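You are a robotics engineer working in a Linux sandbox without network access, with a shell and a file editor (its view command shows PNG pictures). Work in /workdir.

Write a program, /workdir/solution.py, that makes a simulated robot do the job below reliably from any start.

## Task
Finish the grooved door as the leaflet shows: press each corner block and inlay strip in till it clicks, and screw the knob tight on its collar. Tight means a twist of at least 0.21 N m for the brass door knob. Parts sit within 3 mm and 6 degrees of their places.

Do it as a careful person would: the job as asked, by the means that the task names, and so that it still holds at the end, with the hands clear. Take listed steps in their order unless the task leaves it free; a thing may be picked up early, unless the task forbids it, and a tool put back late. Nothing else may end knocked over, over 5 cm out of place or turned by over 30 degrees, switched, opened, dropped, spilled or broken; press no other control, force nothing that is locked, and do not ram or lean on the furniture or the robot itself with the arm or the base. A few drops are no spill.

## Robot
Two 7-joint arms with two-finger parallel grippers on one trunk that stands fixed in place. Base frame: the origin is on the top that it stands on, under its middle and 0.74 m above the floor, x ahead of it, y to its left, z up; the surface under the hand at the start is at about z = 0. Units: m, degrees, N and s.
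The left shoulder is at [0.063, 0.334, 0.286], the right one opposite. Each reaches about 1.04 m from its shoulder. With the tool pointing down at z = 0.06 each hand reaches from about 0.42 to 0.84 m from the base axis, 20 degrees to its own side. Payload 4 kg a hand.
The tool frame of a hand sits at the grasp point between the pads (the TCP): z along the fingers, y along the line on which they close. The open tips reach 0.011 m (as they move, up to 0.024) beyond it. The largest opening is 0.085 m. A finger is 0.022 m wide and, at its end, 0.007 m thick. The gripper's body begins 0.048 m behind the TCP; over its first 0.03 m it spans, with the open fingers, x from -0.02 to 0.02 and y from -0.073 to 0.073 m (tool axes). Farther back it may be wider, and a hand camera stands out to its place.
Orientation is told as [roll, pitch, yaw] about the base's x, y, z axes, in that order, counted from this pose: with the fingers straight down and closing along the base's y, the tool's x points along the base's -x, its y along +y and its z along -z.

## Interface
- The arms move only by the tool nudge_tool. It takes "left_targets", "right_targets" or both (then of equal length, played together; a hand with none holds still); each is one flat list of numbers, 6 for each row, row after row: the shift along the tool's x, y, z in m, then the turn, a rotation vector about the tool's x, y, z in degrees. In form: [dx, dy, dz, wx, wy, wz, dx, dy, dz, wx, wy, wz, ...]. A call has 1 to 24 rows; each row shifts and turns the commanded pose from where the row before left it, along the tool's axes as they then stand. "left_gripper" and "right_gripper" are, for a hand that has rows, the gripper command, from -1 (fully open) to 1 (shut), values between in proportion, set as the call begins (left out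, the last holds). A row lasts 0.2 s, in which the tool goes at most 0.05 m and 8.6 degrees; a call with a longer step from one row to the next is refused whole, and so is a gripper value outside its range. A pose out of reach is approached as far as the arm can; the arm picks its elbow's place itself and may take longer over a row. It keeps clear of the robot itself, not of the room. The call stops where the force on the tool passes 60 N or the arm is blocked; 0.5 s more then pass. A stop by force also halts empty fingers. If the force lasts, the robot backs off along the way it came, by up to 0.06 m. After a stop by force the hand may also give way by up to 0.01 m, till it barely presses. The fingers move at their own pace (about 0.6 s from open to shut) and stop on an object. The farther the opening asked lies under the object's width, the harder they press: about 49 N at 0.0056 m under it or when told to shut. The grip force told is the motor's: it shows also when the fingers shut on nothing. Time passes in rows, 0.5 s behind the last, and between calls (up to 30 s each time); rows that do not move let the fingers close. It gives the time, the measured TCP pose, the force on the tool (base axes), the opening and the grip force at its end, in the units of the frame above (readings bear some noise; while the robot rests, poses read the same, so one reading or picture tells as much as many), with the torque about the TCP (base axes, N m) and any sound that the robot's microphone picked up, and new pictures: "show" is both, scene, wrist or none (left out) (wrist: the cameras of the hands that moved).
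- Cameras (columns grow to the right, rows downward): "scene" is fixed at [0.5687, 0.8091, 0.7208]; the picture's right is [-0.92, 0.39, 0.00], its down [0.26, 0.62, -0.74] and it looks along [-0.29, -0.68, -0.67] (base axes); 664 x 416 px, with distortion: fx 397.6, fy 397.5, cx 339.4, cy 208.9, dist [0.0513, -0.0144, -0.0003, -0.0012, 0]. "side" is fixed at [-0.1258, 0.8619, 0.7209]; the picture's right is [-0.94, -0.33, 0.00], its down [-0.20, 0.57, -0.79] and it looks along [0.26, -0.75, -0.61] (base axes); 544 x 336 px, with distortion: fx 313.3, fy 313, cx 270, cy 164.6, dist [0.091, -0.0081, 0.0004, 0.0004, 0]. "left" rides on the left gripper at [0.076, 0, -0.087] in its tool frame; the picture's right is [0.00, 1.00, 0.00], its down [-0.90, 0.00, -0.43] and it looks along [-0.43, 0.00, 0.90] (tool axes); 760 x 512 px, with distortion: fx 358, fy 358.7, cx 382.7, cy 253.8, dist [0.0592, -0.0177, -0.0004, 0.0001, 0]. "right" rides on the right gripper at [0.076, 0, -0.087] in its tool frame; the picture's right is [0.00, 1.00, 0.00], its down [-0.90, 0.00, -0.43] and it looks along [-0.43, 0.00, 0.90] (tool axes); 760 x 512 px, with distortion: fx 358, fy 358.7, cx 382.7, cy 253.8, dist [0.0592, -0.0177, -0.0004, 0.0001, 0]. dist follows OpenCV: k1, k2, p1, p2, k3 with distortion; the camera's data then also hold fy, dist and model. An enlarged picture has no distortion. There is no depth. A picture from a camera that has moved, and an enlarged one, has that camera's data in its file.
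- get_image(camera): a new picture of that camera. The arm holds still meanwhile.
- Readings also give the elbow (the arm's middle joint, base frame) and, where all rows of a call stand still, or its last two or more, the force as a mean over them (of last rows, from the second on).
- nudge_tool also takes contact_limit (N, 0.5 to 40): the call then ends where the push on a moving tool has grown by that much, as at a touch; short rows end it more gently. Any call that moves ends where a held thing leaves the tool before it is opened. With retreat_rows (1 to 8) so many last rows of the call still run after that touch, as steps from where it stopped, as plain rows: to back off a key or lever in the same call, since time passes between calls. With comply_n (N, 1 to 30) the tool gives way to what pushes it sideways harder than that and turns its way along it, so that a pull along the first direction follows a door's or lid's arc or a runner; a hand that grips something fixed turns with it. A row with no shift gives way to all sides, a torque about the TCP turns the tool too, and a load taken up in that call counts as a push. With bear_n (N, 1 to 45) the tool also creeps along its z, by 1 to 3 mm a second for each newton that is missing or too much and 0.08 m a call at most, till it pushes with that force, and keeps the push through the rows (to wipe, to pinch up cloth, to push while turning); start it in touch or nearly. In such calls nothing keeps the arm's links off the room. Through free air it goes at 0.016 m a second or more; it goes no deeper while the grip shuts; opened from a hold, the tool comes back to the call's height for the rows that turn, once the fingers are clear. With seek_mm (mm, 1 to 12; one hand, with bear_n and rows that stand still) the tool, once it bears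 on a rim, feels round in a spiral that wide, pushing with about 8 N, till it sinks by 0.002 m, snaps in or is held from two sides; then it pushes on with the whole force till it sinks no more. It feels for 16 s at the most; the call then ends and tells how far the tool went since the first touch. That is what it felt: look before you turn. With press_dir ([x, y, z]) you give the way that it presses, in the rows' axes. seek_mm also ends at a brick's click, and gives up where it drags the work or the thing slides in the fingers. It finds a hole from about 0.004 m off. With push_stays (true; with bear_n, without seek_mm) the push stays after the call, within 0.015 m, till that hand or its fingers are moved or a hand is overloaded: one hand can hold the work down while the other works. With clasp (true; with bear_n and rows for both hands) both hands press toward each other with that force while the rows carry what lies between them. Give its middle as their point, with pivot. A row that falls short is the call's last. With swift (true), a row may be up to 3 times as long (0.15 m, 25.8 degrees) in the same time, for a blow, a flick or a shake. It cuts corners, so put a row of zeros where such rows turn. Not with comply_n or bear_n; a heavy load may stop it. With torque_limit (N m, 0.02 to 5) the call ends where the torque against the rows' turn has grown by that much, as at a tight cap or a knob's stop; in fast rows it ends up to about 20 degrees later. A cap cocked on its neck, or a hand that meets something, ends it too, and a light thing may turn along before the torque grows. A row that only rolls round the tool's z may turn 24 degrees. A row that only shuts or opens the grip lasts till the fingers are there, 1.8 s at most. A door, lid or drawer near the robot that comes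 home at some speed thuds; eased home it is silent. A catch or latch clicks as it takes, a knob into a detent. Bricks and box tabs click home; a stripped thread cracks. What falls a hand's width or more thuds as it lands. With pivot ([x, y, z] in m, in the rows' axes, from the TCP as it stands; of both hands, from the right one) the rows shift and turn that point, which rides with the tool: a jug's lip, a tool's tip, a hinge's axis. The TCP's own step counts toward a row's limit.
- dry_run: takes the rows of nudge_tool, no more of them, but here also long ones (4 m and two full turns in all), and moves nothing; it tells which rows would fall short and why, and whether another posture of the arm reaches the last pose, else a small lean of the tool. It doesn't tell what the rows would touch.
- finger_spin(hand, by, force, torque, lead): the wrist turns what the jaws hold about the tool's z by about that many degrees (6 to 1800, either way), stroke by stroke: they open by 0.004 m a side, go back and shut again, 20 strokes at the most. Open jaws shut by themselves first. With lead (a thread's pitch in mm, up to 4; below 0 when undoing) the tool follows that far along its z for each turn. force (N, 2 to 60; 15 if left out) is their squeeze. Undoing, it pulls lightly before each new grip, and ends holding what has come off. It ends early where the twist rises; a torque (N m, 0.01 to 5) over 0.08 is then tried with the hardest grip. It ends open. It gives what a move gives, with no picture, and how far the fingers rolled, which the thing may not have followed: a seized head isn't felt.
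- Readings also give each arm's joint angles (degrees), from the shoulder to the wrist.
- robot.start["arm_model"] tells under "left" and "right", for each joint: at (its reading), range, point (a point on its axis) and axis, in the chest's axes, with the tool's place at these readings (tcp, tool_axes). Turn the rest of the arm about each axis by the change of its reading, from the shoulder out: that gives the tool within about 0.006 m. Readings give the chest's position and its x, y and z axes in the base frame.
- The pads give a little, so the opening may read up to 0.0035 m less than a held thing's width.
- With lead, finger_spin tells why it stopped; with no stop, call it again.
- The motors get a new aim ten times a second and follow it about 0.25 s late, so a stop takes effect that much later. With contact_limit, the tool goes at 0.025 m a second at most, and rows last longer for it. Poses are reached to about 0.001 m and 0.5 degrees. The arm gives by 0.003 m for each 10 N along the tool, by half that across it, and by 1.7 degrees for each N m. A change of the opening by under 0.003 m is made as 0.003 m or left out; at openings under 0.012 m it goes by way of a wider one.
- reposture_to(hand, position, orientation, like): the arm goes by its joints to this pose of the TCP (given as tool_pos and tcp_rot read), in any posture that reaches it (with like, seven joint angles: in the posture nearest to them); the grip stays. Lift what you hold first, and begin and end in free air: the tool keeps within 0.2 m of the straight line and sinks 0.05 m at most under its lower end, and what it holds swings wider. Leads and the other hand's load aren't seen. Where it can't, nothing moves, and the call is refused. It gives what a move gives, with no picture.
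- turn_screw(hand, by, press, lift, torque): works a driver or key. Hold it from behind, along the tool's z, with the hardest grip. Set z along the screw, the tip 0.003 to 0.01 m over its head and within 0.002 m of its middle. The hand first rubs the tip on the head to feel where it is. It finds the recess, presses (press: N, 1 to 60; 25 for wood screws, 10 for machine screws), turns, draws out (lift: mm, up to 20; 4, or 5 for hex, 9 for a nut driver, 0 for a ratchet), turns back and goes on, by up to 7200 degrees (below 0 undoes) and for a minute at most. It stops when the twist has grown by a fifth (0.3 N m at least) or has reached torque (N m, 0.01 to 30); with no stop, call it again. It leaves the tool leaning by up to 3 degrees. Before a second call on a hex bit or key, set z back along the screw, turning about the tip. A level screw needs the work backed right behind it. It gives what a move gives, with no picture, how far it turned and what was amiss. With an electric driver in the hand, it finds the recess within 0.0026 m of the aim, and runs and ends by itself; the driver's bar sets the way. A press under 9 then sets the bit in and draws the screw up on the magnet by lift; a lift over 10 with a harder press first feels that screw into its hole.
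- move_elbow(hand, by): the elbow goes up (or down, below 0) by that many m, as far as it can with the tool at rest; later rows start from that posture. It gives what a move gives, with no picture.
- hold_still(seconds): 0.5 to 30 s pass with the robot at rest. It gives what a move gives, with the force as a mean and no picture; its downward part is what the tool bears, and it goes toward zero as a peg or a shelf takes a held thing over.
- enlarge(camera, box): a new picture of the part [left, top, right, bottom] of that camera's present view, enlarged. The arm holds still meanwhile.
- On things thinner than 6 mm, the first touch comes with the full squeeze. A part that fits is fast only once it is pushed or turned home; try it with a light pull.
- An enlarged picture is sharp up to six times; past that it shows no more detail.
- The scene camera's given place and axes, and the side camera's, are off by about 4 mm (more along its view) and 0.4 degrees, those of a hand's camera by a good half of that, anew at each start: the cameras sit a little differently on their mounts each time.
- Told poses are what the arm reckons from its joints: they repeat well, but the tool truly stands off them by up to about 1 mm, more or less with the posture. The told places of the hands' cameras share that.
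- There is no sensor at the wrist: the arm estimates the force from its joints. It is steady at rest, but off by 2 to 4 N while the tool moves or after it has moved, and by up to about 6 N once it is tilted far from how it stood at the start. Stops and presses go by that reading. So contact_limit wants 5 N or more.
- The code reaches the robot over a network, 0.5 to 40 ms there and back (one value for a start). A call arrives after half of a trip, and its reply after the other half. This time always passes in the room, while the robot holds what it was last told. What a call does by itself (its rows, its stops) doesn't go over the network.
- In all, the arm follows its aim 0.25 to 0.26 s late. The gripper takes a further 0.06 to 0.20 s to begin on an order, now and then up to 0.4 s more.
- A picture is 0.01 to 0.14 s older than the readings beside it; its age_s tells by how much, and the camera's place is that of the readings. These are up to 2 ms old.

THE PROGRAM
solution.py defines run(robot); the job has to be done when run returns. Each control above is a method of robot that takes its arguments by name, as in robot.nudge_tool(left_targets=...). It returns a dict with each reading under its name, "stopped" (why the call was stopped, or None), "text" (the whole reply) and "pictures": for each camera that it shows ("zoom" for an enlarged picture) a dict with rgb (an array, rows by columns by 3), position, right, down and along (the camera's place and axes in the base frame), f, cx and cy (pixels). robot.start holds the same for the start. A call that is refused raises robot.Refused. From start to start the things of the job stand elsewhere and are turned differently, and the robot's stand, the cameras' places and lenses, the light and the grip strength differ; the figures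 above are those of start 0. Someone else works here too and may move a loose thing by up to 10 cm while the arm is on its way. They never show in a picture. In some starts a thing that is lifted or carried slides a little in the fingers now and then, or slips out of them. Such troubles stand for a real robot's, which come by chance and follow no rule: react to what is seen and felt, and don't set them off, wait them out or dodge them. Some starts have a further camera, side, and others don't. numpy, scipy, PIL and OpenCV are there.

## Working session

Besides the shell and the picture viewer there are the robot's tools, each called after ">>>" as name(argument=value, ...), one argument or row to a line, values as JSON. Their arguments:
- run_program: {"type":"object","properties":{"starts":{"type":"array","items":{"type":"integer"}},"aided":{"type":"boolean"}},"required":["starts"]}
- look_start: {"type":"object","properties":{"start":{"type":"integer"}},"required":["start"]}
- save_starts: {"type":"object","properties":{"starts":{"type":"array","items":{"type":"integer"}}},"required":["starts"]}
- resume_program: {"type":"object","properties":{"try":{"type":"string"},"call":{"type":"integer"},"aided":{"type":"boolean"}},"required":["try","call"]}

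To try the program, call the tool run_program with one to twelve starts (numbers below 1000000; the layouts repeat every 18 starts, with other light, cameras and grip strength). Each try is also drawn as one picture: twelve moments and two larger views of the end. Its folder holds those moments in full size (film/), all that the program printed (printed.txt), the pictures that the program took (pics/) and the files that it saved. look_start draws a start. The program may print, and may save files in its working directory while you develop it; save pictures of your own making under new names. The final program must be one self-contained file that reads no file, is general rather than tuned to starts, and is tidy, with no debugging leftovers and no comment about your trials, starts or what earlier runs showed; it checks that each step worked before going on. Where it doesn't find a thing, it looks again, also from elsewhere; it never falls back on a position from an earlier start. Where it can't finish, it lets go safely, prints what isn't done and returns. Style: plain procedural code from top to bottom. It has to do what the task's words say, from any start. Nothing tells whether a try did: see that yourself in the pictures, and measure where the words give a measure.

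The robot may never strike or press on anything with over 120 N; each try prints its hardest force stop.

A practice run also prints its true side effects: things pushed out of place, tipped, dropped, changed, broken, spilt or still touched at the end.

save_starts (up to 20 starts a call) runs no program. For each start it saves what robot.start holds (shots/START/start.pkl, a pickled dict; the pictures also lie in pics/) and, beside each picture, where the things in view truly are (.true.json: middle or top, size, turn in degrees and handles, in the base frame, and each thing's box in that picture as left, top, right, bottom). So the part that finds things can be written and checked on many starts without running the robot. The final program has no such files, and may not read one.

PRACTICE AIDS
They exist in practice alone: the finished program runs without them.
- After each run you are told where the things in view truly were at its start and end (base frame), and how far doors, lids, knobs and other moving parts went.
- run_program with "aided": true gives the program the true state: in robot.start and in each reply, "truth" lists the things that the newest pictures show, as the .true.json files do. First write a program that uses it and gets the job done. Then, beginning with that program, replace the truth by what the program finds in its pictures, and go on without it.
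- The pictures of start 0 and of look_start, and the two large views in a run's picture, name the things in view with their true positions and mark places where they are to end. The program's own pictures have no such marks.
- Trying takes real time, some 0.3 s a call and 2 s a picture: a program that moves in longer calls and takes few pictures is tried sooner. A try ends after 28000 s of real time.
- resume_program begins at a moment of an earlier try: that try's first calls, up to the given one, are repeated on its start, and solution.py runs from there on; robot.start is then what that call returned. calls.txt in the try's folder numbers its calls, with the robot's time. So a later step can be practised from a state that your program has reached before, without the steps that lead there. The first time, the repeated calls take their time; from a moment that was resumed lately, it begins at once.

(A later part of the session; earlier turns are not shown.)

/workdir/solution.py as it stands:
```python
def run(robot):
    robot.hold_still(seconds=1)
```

>>> resume_program(
  try="runs/018_start82",
  call=305,
  aided=true,
)

```text
start 82: the program ran to its end; ended at 483 s after 1 calls; force stops 0; side effects: none; picture: runs/022_start82/film.png
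truly, at the start (base frame, m): knob collar middle [0.186, 0.02, 0.004], turned 178.0 degrees; corner block middle [0.516, -0.265, 0.008], turned 105.0 degrees; corner block middle [0.061, -0.142, 0.008], turned -45.0 degrees; corner block middle [0.65, -0.099, 0.008], turned -66.0 degrees; corner block middle [0.565, -0.124, 0.008], turned 101.0 degrees; long inlay strip middle [0.241, 0.429, 0.014], turned -6.0 degrees; long inlay strip middle [0.329, 0.375, 0.006], turned 2.0 degrees; short inlay strip middle [0.198, -0.296, 0.006], turned 133.0 degrees; short inlay strip middle [0.471, 0.013, 0.006], turned 170.0 degrees; brass inlay strip middle [0.354, 0.617, 0.006], turned 19.0 degrees; brass door knob middle [0.377, -0.277, 0.015], turned 79.0 degrees; short strip board middle [0.348, -0.143, 0.006], turned -90.0 degrees; leaflet middle [0.615, 0.156, 0.133], turned -90.0 degrees; grooved laminate door middle [0.33, 0.15, 0.018], turned -90.0 degrees; long strip board middle [0.246, 0.474, 0.006], turned -96.0 degrees
truly, at the end (base frame, m): knob collar middle [0.186, 0.02, 0.004], turned 178.0 degrees; corner block middle [0.262, 0.03, 0.02], turned -180.0 degrees; corner block middle [0.203, -0.168, 0.008], turned -145.0 degrees; corner block middle [0.398, 0.27, 0.02], turned 180.0 degrees; corner block middle [0.398, 0.03, 0.02], turned 180.0 degrees; long inlay strip middle [0.241, 0.429, 0.014], turned -6.0 degrees; long inlay strip middle [0.329, 0.375, 0.006], turned 2.0 degrees; short inlay strip middle [0.198, -0.296, 0.006], turned 133.0 degrees; short inlay strip middle [0.471, 0.013, 0.006], turned 170.0 degrees; brass inlay strip middle [0.354, 0.617, 0.006], turned 19.0 degrees; brass door knob middle [0.377, -0.277, 0.015], turned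 79.0 degrees; grooved laminate door middle [0.33, 0.15, 0.018], turned -90.0 degrees; long strip board middle [0.246, 0.474, 0.006], turned -96.0 degrees; leaflet middle [0.615, 0.156, 0.133], turned -90.0 degrees; short strip board middle [0.35, -0.143, 0.006], turned -90.0 degrees
```

```bash
cd /workdir; grep -h "CHAOS" -B1 runs/018_start7[04]/log.txt runs/018_start81/log.txt runs/017_start5[46]/log.txt | grep -v "^--" | cut -c1-90 | paste - - | sed 's/  */ /g' | cut -c1-170 | head -40
```

```text
[114 #79] < see_load -> P([ 117.6 -238.3 56.9]|[-0.4 -0.6 71.5]) grip change [-0.14 -0.	[116 #81] CHAOS drop block [ 0.1904 -0.1013 0.1146]
[188 #139] < see_load -> P([ 294.2 -299.6 57.9]|[-0.1 -0.1 16.4]) grip change [-0.42 -0	[190 #141] CHAOS drop block [ 0.4393 -0.1437 0.1438]
[493 #317] < see_load -> P([320.9 347.9 63.4]|[ -0.1 1.1 174.2]) grip change [ 0.64 0	[496 #319] CHAOS drop long strip [0.3871 0.2623 0.1115]
[720 #492] > hand_over	[724 #495] CHAOS drop short strip [ 0.206 -0.1476 0.1201]
[838 #575] > hand_over	[842 #578] CHAOS drop brass strip [0.3563 0.4824 0.1294]
[940 #656] < see_load -> P([428.7 -20.7 57.1]|[ 0.2 -0.4 0.1]) grip change [ 0.22 0.79	[942 #658] CHAOS drop collar [ 0.2811 -0.0604 0.1185]
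[237 #182] < plan_laying -> {hand=right joints=[ 40. 50. -15. 102. -42. 52. 140.] cost	[248 #184] CHAOS drop block [0.2021 0.1015 0.0913]
[548 #392] ! nudge_tool: ['heard: thud']	[548 #392] CHAOS drop short strip [ 0.3236 -0.0785 0.1561]
[705 #497] ! nudge_tool: ['heard: thud']	[705 #497] CHAOS drop short strip [0.2334 0.0297 0.2001]
[806 #572] > hand_over	[811 #575] CHAOS drop brass strip [0.3852 0.4398 0.1155]
[116 #78] < see_load -> P([ 147.8 -123.5 58.2]|[ 0. -0.1 52.1]) grip change [ 0.24 0.	[119 #80] CHAOS drop block [0.2624 0.0305 0.1171]
[186 #139] ! nudge_tool: ['heard: thud']	[186 #139] CHAOS drop block [ 0.516 -0.1318 0.1754]
[326 #246] < see_load -> P([ 514.1 -185.1 57.9]|[ -0.3 -0. -136.3]) grip change [-0	[328 #248] CHAOS drop block [0.3867 0.038 0.1291]
[425 #323] < see_load -> P([308.5 -60.2 103.2]|[-37.3 0.5 -59.4]) grip change [-0.21 0	[438 #327] CHAOS drop long strip [0.4273 0.0713 0.1228]
[595 #447] > hand_over	[598 #450] CHAOS drop short strip [0.0974 0.1266 0.1207]
[723 #531] > hand_over	[727 #534] CHAOS drop short strip [ 0.268 -0.0267 0.1188]
[842 #616] > hand_over	[848 #619] CHAOS drop brass strip [0.4072 0.4107 0.1598]
[1043 #767] < see_load -> P([ 375. -290.1 56.9]|[-0.1 0.4 -0.4]) grip change [ 0.23 -	[1046 #769] CHAOS drop knob [ 0.4083 -0.1956 0.1197]
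[146 #78] < see_load -> P([ 344. -228.8 60.6]|[ 36.8 0.3 -171.8]) grip change [ 1.	[149 #80] CHAOS drop block [ 0.2572 -0.1496 0.1199]
[394 #233] < plan_laying -> {hand=right joints=[-12. 57. 0. 78. -29. 82. -30.] cost	[404 #235] CHAOS drop block [ 0.4991 -0.2707 0.0731]
[593 #381] > hand_over	[599 #384] CHAOS drop long strip [0.311 0.0038 0.1262]
[754 #484] < see_load -> P([281.4 260.7 65.8]|[ 0.7 -1. -0.1]) grip change [ 0.01 0.02	[757 #486] CHAOS drop long strip [0.2165 0.0898 0.1339]
[883 #575] < see_load -> P([271.5 81.1 118.3]|[-37.6 1. -93.8]) grip change [ 0.97 0	[893 #579] CHAOS drop short strip [ 0.3054 -0.0298 0.1306]
[1194 #750] < see_load -> P([415.9 172.3 103.5]|[-59.4 1. 170.5]) grip change [-0.24 	[1200 #753] CHAOS drop brass strip [0.2237 0.1519 0.2111]
[1314 #835] < see_load -> P([ 92.4 -224.5 58. ]|[-0.2 0.1 -0.3]) grip change [ 0.45 	[1316 #837] CHAOS drop collar [ 0.1708 -0.2027 0.1093]
[1461 #921] < see_load -> P([ 304.8 -462. 57.3]|[ 0.3 0.5 -1.2]) grip change [-0.48 -	[1464 #923] CHAOS drop knob [ 0.3268 -0.2456 0.125 ]
[125 #81] < see_load -> P([ 312.5 -276.2 57.6]|[-0.2 -0. 55.5]) grip change [-0.82 -0.	[128 #83] CHAOS drop block [ 0.2695 -0.2286 0.1075]
[270 #196] < plan_laying -> {hand=right joints=[ 1. 51. 0. 96. -16. 77. -12.] cost	[280 #198] CHAOS drop block [ 0.3223 -0.2403 0.0817]
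[356 #264] ! nudge_tool: ['stopped in row 4 (left hand): the held thing left the tool; t	[356 #265] CHAOS drop long strip [0.4662 0.3214 0.131 ]
[496 #373] ! nudge_tool: ['heard: thud']	[496 #373] CHAOS drop short strip [ 0.1616 -0.246 0.257 ]
[1158 #649] ! nudge_tool: ['heard: thud']	[1158 #649] CHAOS drop short strip [0.3414 0.0257 0.1543]
[1276 #737] ! nudge_tool: ['heard: thud']	[1276 #737] CHAOS drop brass strip [0.3262 0.1327 0.13 ]
[1377 #814] < see_load -> P([ 514.7 -216.8 57.7]|[ 0.2 -0.2 0.5]) grip change [-0.69 -	[1379 #816] CHAOS drop collar [ 0.464 -0.0967 0.1298]
[1500 #899] < see_load -> P([ 284.2 -375.7 58.3]|[ 0.1 -0.1 -0.2]) grip change [-0.25 -	[1504 #901] CHAOS drop knob [ 0.3526 -0.0674 0.1299]
```

```bash
cd /workdir && wc -l dev/src/*.py && cat dev/build.sh dev/ed.py
```

```text
   27 dev/src/00_head.py
  119 dev/src/10_geometry.py
   80 dev/src/20_things.py
  279 dev/src/30_arms.py
  189 dev/src/40_motion.py
  189 dev/src/50_vision.py
  179 dev/src/52_finding.py
  233 dev/src/55_looking.py
  356 dev/src/60_grasping.py
  132 dev/src/70_seating.py
   74 dev/src/80_knob.py
  113 dev/src/90_run.py
 1970 total
#!/bin/bash
# build.sh            -> final solution.py ; build.sh dev [extra.py..] -> with hooks
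cd /workdir
if [ -z "$1" ]; then cat dev/src/*.py > solution.py; else shift; (echo "import os; os.environ['OPENBLAS_NUM_THREADS']=os.environ['OMP_NUM_THREADS']='1'"; cat dev/src/*.py dev/hooks.py "$@") > solution.py; fi
python3 -m py_compile solution.py && wc -l solution.py; python3 -m pyflakes solution.py 2>/dev/null
def rep(f, old, new, count=1):
    p='/workdir/dev/src/'+f; s=open(p).read()
    assert s.count(old)>=1, (f, old)
    assert count!=1 or s.count(old)==1, ('many', f, old)
    open(p,'w').write(s.replace(old,new))
def redef(f, name, new):
    """replace a top-level function"""
    import re
    p='/workdir/dev/src/'+f; s=open(p).read()
    i=s.index('def %s('%name); i=s.index('\ndef %s('%name)+1
    m=re.search(r'\n\n\n(?=\S)', s[i:]); j=i+m.start() if m else len(s.rstrip('\n'))
    open(p,'w').write(s[:i]+new.strip('\n')+s[j:] if new.strip() else s[:i]+s[j+3:])
```

```bash
cd /workdir && cat dev/src/00_head.py dev/src/10_geometry.py dev/src/20_things.py dev/src/30_arms.py
```

```text
"""Finish the grooved door: corner blocks, inlay strips, collar and knob, in the leaflet's order.

Lengths are in metres, angles in degrees and forces in newtons. A pose is a 4x4 matrix in the base frame.
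A part's own frame has its origin in the middle of its underside, z up through its head and x along its length.
"""
from itertools import combinations, product
from types import SimpleNamespace

import cv2
import numpy as np
from numpy.linalg import inv, norm
from scipy.spatial import ConvexHull
from scipy.spatial.distance import cdist
from scipy.spatial.transform import Rotation

HANDS = ("left", "right")
OTHER = {"left": "right", "right": "left"}
X, Y, Z = np.eye(3)

# What the robot knows at the moment; run() fills it.
S = SimpleNamespace()


class Trouble(Exception):
    """A step did not work out; the caller looks again and tries anew."""


# ---------------------------------------------------------------- geometry

def shift(x=0.0, y=0.0, z=0.0):
    pose = np.eye(4)
    pose[:3, 3] = x, y, z
    return pose


def turn(axis, degrees):
    pose = np.eye(4)
    pose[:3, :3] = Rotation.from_rotvec(np.asarray(axis) * degrees, degrees=True).as_matrix()
    return pose


def twist(step):
    """The pose that a shift and a rotation vector lead to."""
    return shift(*step[:3]) @ turn(np.asarray(step[3:]), 1.0)


def step_between(start, end):
    """The shift and rotation vector from one pose to another, in the axes of the first."""
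    change = inv(start) @ end
    return np.r_[change[:3, 3], Rotation.from_matrix(change[:3, :3]).as_rotvec(degrees=True)]


def place(pose, points):
    return np.asarray(points) @ pose[:3, :3].T + pose[:3, 3]


def lean(axis):
    """Angle between a direction and straight up."""
    return np.degrees(np.arccos(np.clip(axis[2], -1, 1)))


def heading(axis):
    return np.degrees(np.arctan2(axis[1], axis[0]))


def stack(*levels):
    """Corners of a solid given as rectangles (z, half length, half width)."""
    return np.array([(sx * hx, sy * hy, z) for z, hx, hy in levels for sx in (-1, 1) for sy in (-1, 1)])


def lathe(*levels, sides=24):
    """Corners of a solid given as circles (z, radius)."""
    angles = np.arange(sides) * 2 * np.pi / sides
    return np.array([(r * np.cos(a), r * np.sin(a), z) for z, r in levels for a in angles])


def box(xs, ys, zs):
    return np.array(list(product(xs, ys, zs)), float)


def solid(corners):
    """The bounding planes of a convex solid, as rows (outward normal, offset)."""
    planes = ConvexHull(corners).equations
    repeated = np.triu(np.abs(planes[:, None] - planes).max(2) < 1e-6, 1).any(0)
    return planes[~repeated]


def moved(pose, solids):
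    return [planes @ inv(pose) for planes in solids]


def distance_to(solids, points):
    """Distance from each point to the nearest solid, never too large, and below zero inside."""
    nearest = np.full(points.shape[:-1], np.inf)
    for planes in solids:
        nearest = np.minimum(nearest, (points @ planes[:, :3].T + planes[:, 3]).max(-1))
    return nearest


def hidden(solids, points, eye, margin=0.0):
    """Which points a solid, grown by the margin, hides from the eye."""
    result = np.zeros(len(points), bool)
    for planes in solids:
        at_point = points @ planes[:, :3].T + planes[:, 3] - margin
        at_eye = planes[:, :3] @ eye + planes[:, 3] - margin
        crossing = at_point / (at_point - at_eye + 1e-12)
        enters = np.where(at_point > 0, np.where(at_eye > 0, 2.0, crossing), 0.0).max(1)
        leaves = np.where((at_point <= 0) & (at_eye > 0), crossing, 1.0).min(1)
        result |= enters < leaves
    return result


def make_shape(*pieces, lines=(), spacing=0.0015, most=12):
    """A thing made of convex pieces and of lines on upward faces, with sample points along its edges."""
    solids = [solid(corners) for corners in pieces]
    edges = [(np.array(a, float), np.array(b, float), Z, Z) for a, b in lines]
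    for corners, planes in zip(pieces, solids):
        touching = np.abs(corners @ planes[:, :3].T + planes[:, 3]) < 1e-7
        for i, j in combinations(range(len(planes)), 2):
            ends = corners[touching[:, i] & touching[:, j]]
            if len(ends) == 2:
                edges.append((ends[0], ends[1], planes[i, :3], planes[j, :3]))
    samples = []
    for a, b, face, next_face in edges:
        count = int(np.clip(norm(b - a) / spacing, 1, most))
        if 0.9 < face @ next_face < 0.9999:
            count = min(count, 3)
        samples += [(a + (b - a) * (k + 0.5) / count, (b - a) / norm(b - a), face, next_face) for k in range(count)]
    points, tangents, faces, next_faces = np.array(samples).transpose(1, 0, 2)
    bend = (faces * next_faces).sum(1)
    corners = np.vstack(pieces) if pieces else points
    return SimpleNamespace(pieces=pieces, solids=solids, points=points, tangents=tangents, faces=faces,
                           next_faces=next_faces, smooth=(bend > 0.9) & (bend < 0.9999), corners=corners,
                           middle=(corners.min(0) + corners.max(0)) / 2)


def rectangle(x, y, z, hx, hy):
    corners = [(x - hx, y - hy, z), (x + hx, y - hy, z), (x + hx, y + hy, z), (x - hx, y + hy, z)]
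    return list(zip(corners, corners[1:] + corners[:1]))


def circle(z, radius):
    corners = lathe((z, radius), sides=12)
    return list(zip(corners, np.roll(corners, 1, 0)))


# ---------------------------------------------------------------- the things of the job

TENON = 0.006
HEAD_TOP = 0.016
DOOR_TOP = 0.018
BOARD_TOP = 0.012
STUD_TOP = 0.036
STRIP_LENGTH = {"long strip": 0.215, "short strip": 0.111, "brass strip": 0.150}


def inlay_shape(hx, hy, tenon_x, tenon_y):
    """A chamfered head on a chamfered tenon or tongue."""
    head = stack((TENON, hx, hy), (0.014, hx, hy), (HEAD_TOP, hx - 0.002, hy - 0.002))
    tenon = stack((0, tenon_x - 0.0015, tenon_y - 0.0015), (0.0015, tenon_x, tenon_y), (TENON, tenon_x, tenon_y))
    return make_shape(head, tenon)


SHAPES = {kind: inlay_shape(length / 2, 0.006, length / 2 - 0.002, 0.0025) for kind, length in STRIP_LENGTH.items()}
SHAPES["block"] = inlay_shape(0.012, 0.012, 0.005, 0.005)
SHAPES["collar"] = make_shape(lathe((0, 0.017), (0.008, 0.017)), lines=circle(0.008, 0.0034))
SHAPES["knob"] = make_shape(lathe((0.016, 0.015), (0.026, 0.015), (0.030, 0.011)), lathe((0, 0.008), (0.016, 0.008)))

# Where the parts belong, in the leaflet's order, in the door's frame (on the table under its middle, stud towards -y).
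SEATS = ([("block", shift(x, y, DOOR_TOP - TENON)) for y in (-0.12, 0.12) for x in (0.068, -0.068)]
         + [("long strip", shift(x, 0, DOOR_TOP - TENON) @ turn(Z, 90)) for x in (0.068, -0.068)]
         + [("short strip", shift(0, y, DOOR_TOP - TENON)) for y in (-0.12, 0.12)]
         + [("brass strip", shift(0, 0, DOOR_TOP - TENON) @ turn(Z, 90)),
            ("collar", shift(0, -0.16, DOOR_TOP)), ("knob", shift(0, -0.16, DOOR_TOP + 0.008))])

DOOR_LINES = sum([rectangle(0, 0, DOOR_TOP, 0.108, 0.19), rectangle(0, 0, DOOR_TOP, 0.0027, 0.0732)]
                 + [rectangle(x, y, DOOR_TOP, 0.0052, 0.0052) for x in (-0.068, 0.068) for y in (-0.12, 0.12)]
                 + [rectangle(x, 0, DOOR_TOP, 0.0027, 0.1057) for x in (-0.068, 0.068)]
                 + [rectangle(0, y, DOOR_TOP, 0.0537, 0.0027) for y in (-0.12, 0.12)], [])
DOOR = make_shape(lines=DOOR_LINES, spacing=0.003, most=30)
DOOR_SLAB = solid(stack((0, 0.108, 0.19), (DOOR_TOP, 0.108, 0.19)))
CLEATS = [solid(stack((0, hx, hy), (0.013, hx, hy))) for hx, hy in ((0.124, 0.058), (0.041, 0.206))]
STUD = solid(lathe((DOOR_TOP, 0.0033), (STUD_TOP, 0.0033), sides=8) + [0, -0.16, 0])
TABLE_X, TABLE_Y = (-0.38, 0.42), (-0.625, 0.625)
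TABLE_TOP = np.array([[0, 0, 1.0, 0]])
WALLS = [np.array([[-1.0, 0, 0, TABLE_X[1] + 0.01]]), np.array([[0, 1.0, 0, -TABLE_Y[0] + 0.01]])]

BOARDS = {"short board": make_shape(stack((0, 0.1275, 0.0525), (BOARD_TOP, 0.1275, 0.0525)), spacing=0.005, most=30),
          "long board": make_shape(stack((0, 0.115, 0.065), (BOARD_TOP, 0.115, 0.065)), spacing=0.005, most=30)}

# The leaflet leans back from its lower edge; its frame lies under the middle of that edge.
LEAFLET_FACE = np.array([(0, -0.21, 0.003), (0, 0.21, 0.003), (0.151, 0.21, 0.265), (0.151, -0.21, 0.265)])
LEAFLET = make_shape(lines=list(zip(LEAFLET_FACE, np.roll(LEAFLET_FACE, 1, 0))), spacing=0.005, most=40)
LEAFLET_SIDES = make_shape(lines=[LEAFLET_FACE[1:3], LEAFLET_FACE[::3]], spacing=0.005, most=40)
LEAFLET_BODY = solid(np.vstack([LEAFLET_FACE, LEAFLET_FACE[2:] + [0.008, 0, 0], box((0, 0.195), (-0.21, 0.21), [0])]))
LEAFLET_ZONE = solid(np.vstack([LEAFLET_FACE * [1, 1.8, 1], box((0, 0.4), (-0.38, 0.38), [0])]) + [0.12, 0, 0])

# The camera mast between the arms, in the base frame.
MAST = [solid(lathe((0, 0.053), (0.085, 0.053), sides=12)),
        solid(box((-0.12, 0.079), (-0.028, 0.028), (0.075, 0.105))),
        solid(np.vstack([lathe((0.1, 0.022), sides=8), lathe((0.74, 0.028), sides=8) + [-0.165, 0, 0]])),
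        solid(box((-0.2, -0.03), (-0.06, 0.06), (0.72, 0.95)))]

PAD_HALF_WIDTH = 0.011
PAD_LENGTH = 0.0375
WIDEST = 0.0852
CAMERA_MOUNT = shift(0.076, 0, -0.087) @ turn(Y, -25.5) @ turn(Z, 90)


def tip_depth(opening):
    """How far the finger tips reach beyond the TCP."""
    return np.sqrt(0.0575 ** 2 - (opening / 2 - 0.0055) ** 2) - 0.033


def finger_pieces(opening):
    """Corners of both fingers' pads, then of their backs and links, and of the palm, in the tool frame."""
    a, tip = opening / 2, tip_depth(opening)
    pad = box((-PAD_HALF_WIDTH, PAD_HALF_WIDTH), (a, a + 0.007), (tip - PAD_LENGTH, tip))
    back = [(0.009, a + 0.007, tip - 0.004), (0.009, a + 0.013, tip - 0.009), (0.009, a + 0.016, tip - 0.04),
            (0.009, a + 0.007, tip - 0.04)]
    link = [(0.0135, a, tip - 0.039), (0.0135, a + 0.028, tip - 0.036), (0.0135, a + 0.035, tip - 0.045),
            (0.02, a, tip - 0.062), (0.02, 0.065 + a / 4, -0.064), (0.02, 0.005, -0.09), (0.02, 0.05 + a / 2, -0.095)]
    finger = [pad] + [np.vstack([piece, np.array(piece) * [-1, 1, 1]]) for piece in (back, link)]
    return [piece * [1, side, 1] for piece in finger for side in (1, -1)] + [box((-0.02, 0.02), (-0.04, 0.04), (-0.1, -0.046))]


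# ---------------------------------------------------------------- the arms: reach and clearance

DOWN = turn(Y, 180)
SWIVELS = np.arange(-75, 76, 15.0)
TRAVEL_FLOOR = TABLE_TOP - [0, 0, 0, 0.04]
NO_SPHERES = np.zeros((0, 4))
ARM_MARGIN = 0.01  # the robot keeps this much room round an arm's links from the other arm

# Spheres round the links, as (joint, next joint, share of the way, radius), and round the hand, as (x, y, z, radius).
LINK_SPHERES = np.array([(0, 1, s, 0.05) for s in (-1.0, -0.6, -0.2, 0.2, 0.6, 1.0)]
                        + [(1, 3, s, 0.052) for s in np.linspace(0.12, 1, 8)]
                        + [(3, 5, s, 0.047) for s in np.linspace(0.17, 1, 6)]
                        + [(5, 6, s, 0.044) for s in (0.25, 0.5, 0.75, 1.0)])
TRUNK_SPHERES = 12
HAND_SPHERES = np.array([(0, 0, -0.118, 0.042), (0.083, 0, -0.097, 0.025), (-0.04, 0, -0.1, 0.028),
                         (0.058, -0.025, -0.151, 0.028), (0.058, 0.025, -0.151, 0.028),
                         (0, -0.047, -0.07, 0.028), (0, 0, -0.072, 0.029), (0, 0.047, -0.07, 0.028)])


def read_arm(start, hand):
    """The arm with all joints at zero, where it stands straight up and its axes are z and y in turn."""
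    model = start["arm_model"][hand]
    points = np.array(model["point"] + [model["tcp"]]) + start["chest position"]
    axes = np.vstack([model["axis"], model["tool_axes"]])
    for joint, angle in enumerate(model["at"]):
        back = turn(axes[joint] / norm(axes[joint]), -angle)
        points[joint + 1:] = place(back, points[joint + 1:] - points[joint]) + points[joint]
        axes[joint + 1:] = place(back, axes[joint + 1:])
    limits = np.array(model["range"], float) + np.outer([5, 5, 5, 2, 5, 4, 8], [1, -1])
    limits[0], limits[[3, 5], 0] = (-145, 145), (14, 12)
    return SimpleNamespace(points=points, signs=np.round(axes[:7].sum(1)), tool=np.round(axes[7:].T), limits=limits)


def spin(axis, radians):
    return Rotation.from_rotvec(np.outer(np.nan_to_num(radians), axis)).as_matrix()


def forward(hand, joints):
    """The joints' places and the tool's pose for each row of joint angles."""
    arm = S.arms[hand]
    angles = np.radians(np.atleast_2d(joints)) * arm.signs
    points, axes = [np.tile(arm.points[0], (len(angles), 1))], np.eye(3)
    for joint in range(7):
        axes = axes @ spin(Y if joint % 2 else Z, angles[:, joint])
        points.append(points[-1] + axes @ (arm.points[joint + 1] - arm.points[joint]))
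    tools = np.tile(np.eye(4), (len(angles), 1, 1))
    tools[:, :3, :3], tools[:, :3, 3] = axes @ arm.tool, points[-1]
    return np.stack(points, 1), tools


def inverse(hand, pose):
    """Joint angles with the elbow up for each swivel of the third joint; NaN where that is out of reach."""
    arm = S.arms[hand]
    points = arm.points
    upper, fore, wrist_to_tool = np.diff(points[[1, 3, 5, 7], 2])
    out, back = np.diff(points[[0, 2, 5], 1])
    wrist = pose[:3, 3] - wrist_to_tool * pose[:3, 2] - [*points[0, :2], points[1, 2]]
    a3 = np.radians(SWIVELS) * arm.signs[2]
    cosine, sine = 2 * upper * fore, 2 * out * fore * np.sin(a3)
    rest = wrist @ wrist - out ** 2 - back ** 2 - upper ** 2 - fore ** 2 - 2 * out * back * np.cos(a3)
    with np.errstate(invalid="ignore"):
        a4 = np.arctan2(sine, cosine) + np.arccos(rest / np.hypot(cosine, sine))
        ahead = fore * np.sin(a4) * np.cos(a3) - back * np.sin(a3)
        aside = out + fore * np.sin(a4) * np.sin(a3) + back * np.cos(a3)
        radial = np.sqrt(wrist[0] ** 2 + wrist[1] ** 2 - aside ** 2)
    a2 = np.arctan2(radial, wrist[2]) - np.arctan2(ahead, upper + fore * np.cos(a4))
    a1 = np.arctan2(wrist[1], wrist[0]) - np.arctan2(aside, radial)
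    left = (spin(Z, a1) @ spin(Y, a2) @ spin(Z, a3) @ spin(Y, a4)).transpose(0, 2, 1) @ pose[:3, :3] @ arm.tool.T
    a5, a7 = np.arctan2(left[:, 1, 2], left[:, 0, 2]), np.arctan2(left[:, 2, 1], -left[:, 2, 0])
    a6 = np.arccos(np.clip(left[:, 2, 2], -1, 1))
    joints = (np.degrees(np.stack([a1, a2, a3, a4, a5, a6, a7], 1)) * arm.signs + 180) % 360 - 180
    joints[~((joints >= arm.limits[:, 0]) & (joints <= arm.limits[:, 1])).all(1)] = np.nan
    return joints


def follow(hand, joints, poses):
    """The postures that the arm takes when its tool is led through close poses: it turns its joints as little as it can."""
    postures = []
    for pose in poses:
        for share in (0.5, 1.0):
            tools = forward(hand, joints + np.eye(8, 7, -1) * 0.01)[1]
            changes = inv(tools[0]) @ tools[1:]
            jacobian = np.c_[changes[:, :3, 3], np.degrees(changes[:, [2, 0, 1], [1, 2, 0]])].T / 0.01
            joints = joints + share * np.linalg.pinv(jacobian) @ step_between(tools[0], pose)
        postures.append(joints)
    return np.array(postures)


def poses_through(start, poses, stride=0.048):
    """Poses a row apart that lead from the start through the given ones in straight lines."""
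    result = []
    for pose in poses:
        step = step_between(start, pose)
        count = max(1, int(np.ceil(max(norm(step[:3]) / stride, norm(step[3:]) / 8.4))))
        result += [start @ twist(step * (k + 1) / count) for k in range(count)]
        start = pose
    return result


def spheres(hand, joints, extra=NO_SPHERES):
    """Centres and radii of the spheres round an arm, its hand, and extra spheres in the tool frame."""
    points, tools = forward(hand, joints)
    first, second = LINK_SPHERES[:, :2].astype(int).T
    links = points[:, first] + (points[:, second] - points[:, first]) * LINK_SPHERES[:, 2:3]
    local = np.vstack([HAND_SPHERES, extra])
    carried = local[:, :3] @ tools[:, :3, :3].transpose(0, 2, 1) + tools[:, None, :3, 3]
    return np.concatenate([links, carried], 1), np.r_[LINK_SPHERES[:, 3], local[:, 3]]


def finger_spheres(opening, load=None):
    """Spheres round the fingers and the part that they hold."""
    a, tip = opening / 2, tip_depth(opening)
    result = [(0, side * (a + out), tip - back, radius) for side in (-1, 1)
              for out, back, radius in ((0.004, 0.008, 0.014), (0.006, 0.027, 0.015), (0.016, 0.048, 0.022))]
    if load:
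        half = STRIP_LENGTH.get(load.kind, 0) / 2
        along = SHAPES[load.kind].middle + np.outer(np.linspace(-half, half, 1 + int(half / 0.011)), X)
        result += [(*point, 0.011 if half else 0.02) for point in place(load.grip, along)]
    return np.array(result)


def finger_points(opening):
    """Points on the fingers' outsides, in the tool frame, for close work."""
    profile = [(0, 0), (0, 0.004), (0, 0.009), (0, 0.015), (0.0035, 0), (0.0068, 0), (0.0075, 0.004), (0.0125, 0.009),
               (0.0135, 0.015), (0.0145, 0.023), (0.016, 0.033), (0.028, 0.036), (0.035, 0.045)]
    return np.array([(x * (PAD_HALF_WIDTH if out < 0.008 or back > 0.035 else 0.009), side * (opening / 2 + out),
                      tip_depth(opening) - back) for x in np.linspace(-1, 1, 7) for out, back in profile for side in (-1, 1)])


def tall_things():
    return MAST + S.leaflet + moved(S.door, WALLS)


def trunks():
    return [solid(lathe((0, 0.048), (0.3, 0.048), sides=12) + S.arms[hand].points[0] * [1, 1, 0]) for hand in HANDS]


def board_solids():
    return [planes for board in S.boards for planes in moved(board.pose, BOARDS[board.kind].solids)]


def seated_parts():
    return [SimpleNamespace(kind=kind, pose=S.door @ seat) for kind, seat in SEATS[:S.done]]


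def solids_of(parts):
    return [planes for part in parts for planes in moved(part.pose, SHAPES[part.kind].solids)]


def things_near(point, but=None, reach=0.2):
    """The solids near a place that fingers have to keep off."""
    solids = [TABLE_TOP] + moved(S.door, [DOOR_SLAB, STUD] + CLEATS) + board_solids() + tall_things() + trunks()
    solids += solids_of(part for part in S.loose + seated_parts() if part is not but)
    return [planes for planes in solids if distance_to([planes], point[None])[0] < reach]


def hand_fits(tool, solids):
    """Whether the hand's body and camera keep off the solids."""
    return (distance_to(solids, place(tool, HAND_SPHERES[:, :3])) - HAND_SPHERES[:, 3]).min() > 0.005


def arm_solids(hand):
    """Rough solids round an arm and its hand, for telling what they hide from a camera."""
    points = forward(hand, joints_of(hand))[0][0]
    ends = [points[0] * [1, 1, 0], points[1], points[3], points[5], points[7] + (points[6] - points[7]) * 0.6]
    ball = lathe((-0.055, 0.03), (-0.02, 0.06), (0.02, 0.06), (0.055, 0.03), sides=6)
    fingers = moved(tool_pose(hand), [solid(piece) for piece in finger_pieces(opening_of(hand))])
    return [solid(np.vstack([a + ball, b + ball])) for a, b in zip(ends, ends[1:])] + fingers


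def clearance(hand, joints, extra=NO_SPHERES, floor=TABLE_TOP, beside=None):
    """For each row of joint angles, the least gap between the arm and tall things, the floor, itself and the other arm.

    The other arm is taken as it stands, or in the posture given as beside.
    """
    centres, radii = spheres(hand, joints, extra)
    other = OTHER[hand]
    if beside:
        theirs, their_radii = spheres(other, beside.joints, finger_spheres(0.016))
    else:
        theirs, their_radii = spheres(other, joints_of(other), finger_spheres(opening_of(other), S.load[other]))
    gaps = distance_to(tall_things() + [floor], centres[:, 6:]) - radii[6:]
    apart = np.add.outer(*(ARM_MARGIN * (np.arange(len(each)) < len(LINK_SPHERES)) for each in (radii, their_radii)))
    between = cdist(centres[:, 6:].reshape(-1, 3), theirs[0]).reshape(*gaps.shape, -1) - their_radii - apart[6:]
    outer = len(LINK_SPHERES) - 4
    within = (norm(centres[:, outer:, None] - centres[:, None, :TRUNK_SPHERES], axis=-1)
              - radii[outer:, None] - radii[:TRUNK_SPHERES])
    return np.minimum(np.minimum(gaps, between.min(2) - radii[6:]).min(1), within.min((1, 2)))


def best_posture(hand, poses, extra=NO_SPHERES, floor=TABLE_TOP, beside=None):
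    """The easiest posture that carries the tool through all the poses, with its cost; None if there is none.

    The other arm is taken to be parked, or in the posture given as beside.
    """
    joints = np.array([inverse(hand, pose) for pose in poses])
    usable = (np.abs(np.diff(joints, axis=0, prepend=joints[:1])) < 90).all((0, 2))
    if not usable.any():
        return None
    joints = joints[:, usable]
    gap = clearance(hand, joints.reshape(-1, 7), extra, floor, beside or S.parking[OTHER[hand]]).reshape(len(poses), -1).min(0)
    limits = S.arms[hand].limits
    room = np.minimum(joints - limits[:, 0], limits[:, 1] - joints).min(0)
    cost = (np.maximum(0, 1 - room / [20, 20, 20, 8, 20, 15, 20]).sum(1) + (joints[0, :, 2] / 60) ** 2
            + 3 * np.maximum(0, 1 - gap / 0.03) + np.abs(joints[0] - joints_of(hand)).max(1) / 250)
    for shunned in S.shunned:
        cost += 3 * (shunned.hand == hand) * (np.abs(joints[0] - shunned.joints)[:, :4].max(1) < 20)
    cost[gap < 0.008] = np.inf
    best = cost.argmin()
    if np.isfinite(cost[best]):
        return SimpleNamespace(hand=hand, joints=joints[0, best], cost=cost[best], poses=poses, gap=gap[best])


def cheapest(choices):
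    return min(filter(None, choices), key=lambda choice: choice.cost, default=None)


def joint_line(start, end, degrees=2.5):
    return np.linspace(start, end, 2 + int(np.abs(end - start).max() / degrees))


def off_table(points):
    """How far points lie outside the part of the table from which a fallen thing can be picked up."""
    x, y, _ = place(inv(S.door), points).T
    behind_leaflet = 0.015 - distance_to(S.leaflet, points * [1, 1, 0] + [-0.12, 0, 0.001])
    return np.max([TABLE_X[0] - x, x - TABLE_X[1], TABLE_Y[0] - y, y - TABLE_Y[1], behind_leaflet - 0.04], axis=0)


def passage_check(hand, goal):
    """A test whether postures on the way to the goal leave enough room; less will do close to a narrow start or goal."""
    extra = finger_spheres(opening_of(hand), S.load[hand])
    ends = np.array([joints_of(hand), goal])
    end_gaps = clearance(hand, ends, extra, TRAVEL_FLOOR) - 0.003
    end_places = forward(hand, ends)[0][:, -1]

    def leaves_room(postures):
        places = forward(hand, postures)[0][:, -1]
        from_ends = norm(places[:, None] - end_places, axis=-1)
        if S.load[hand] and (off_table(places) > np.maximum(off_table(end_places).max() + 0.01, -0.04)).any():
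            return False
        needed = np.minimum(0.025, (end_gaps + 0.15 * from_ends).min(1))
        return (clearance(hand, postures, extra, TRAVEL_FLOOR) >= needed).all()

    return leaves_room


def plan_route(hand, goal):
    """Postures to go through, by straight lines in the joints, that keep the arm and its load clear of everything."""
    start, leaves_room = joints_of(hand), passage_check(hand, goal)

    def is_clear(a, b):
        return leaves_room(joint_line(a, b))

    def branch_to(via, tree):
        nearest = sorted(tree[1:], key=lambda path: np.abs(path[-1] - via).sum())[:2]
        return next((path + [via] for path in tree[:1] + nearest if is_clear(path[-1], via)), None)

    if is_clear(start, goal):
        return [goal]
    trees, routes = ([[start]], [[goal]]), []
    for attempt in range(1500):
        spread = S.random.uniform(4, min(50, 10 + attempt / 8)) * np.array([1, 1, 0.2, 1, 0.5, 0.7, 1])
        tree = min(trees, key=len)
        around = tree[S.random.integers(len(tree))][-1] if attempt % 2 else start + (goal - start) * S.random.random()
        via = np.clip(S.random.normal(around, spread), *S.arms[hand].limits.T)
        if not leaves_room(via):
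            continue
        outward, inward = (branch_to(via, tree) for tree in trees)
        if outward and inward:
            routes.append(outward + inward[-2::-1])
        elif outward or inward:
            trees[inward is not None].append(outward or inward)
        if len(routes) >= 8:
            break
    if not routes:
        raise Trouble("no clear way for the %s arm" % hand)
    return min(routes, key=lambda route: np.abs(np.diff(route, axis=0)).sum())[1:]
```

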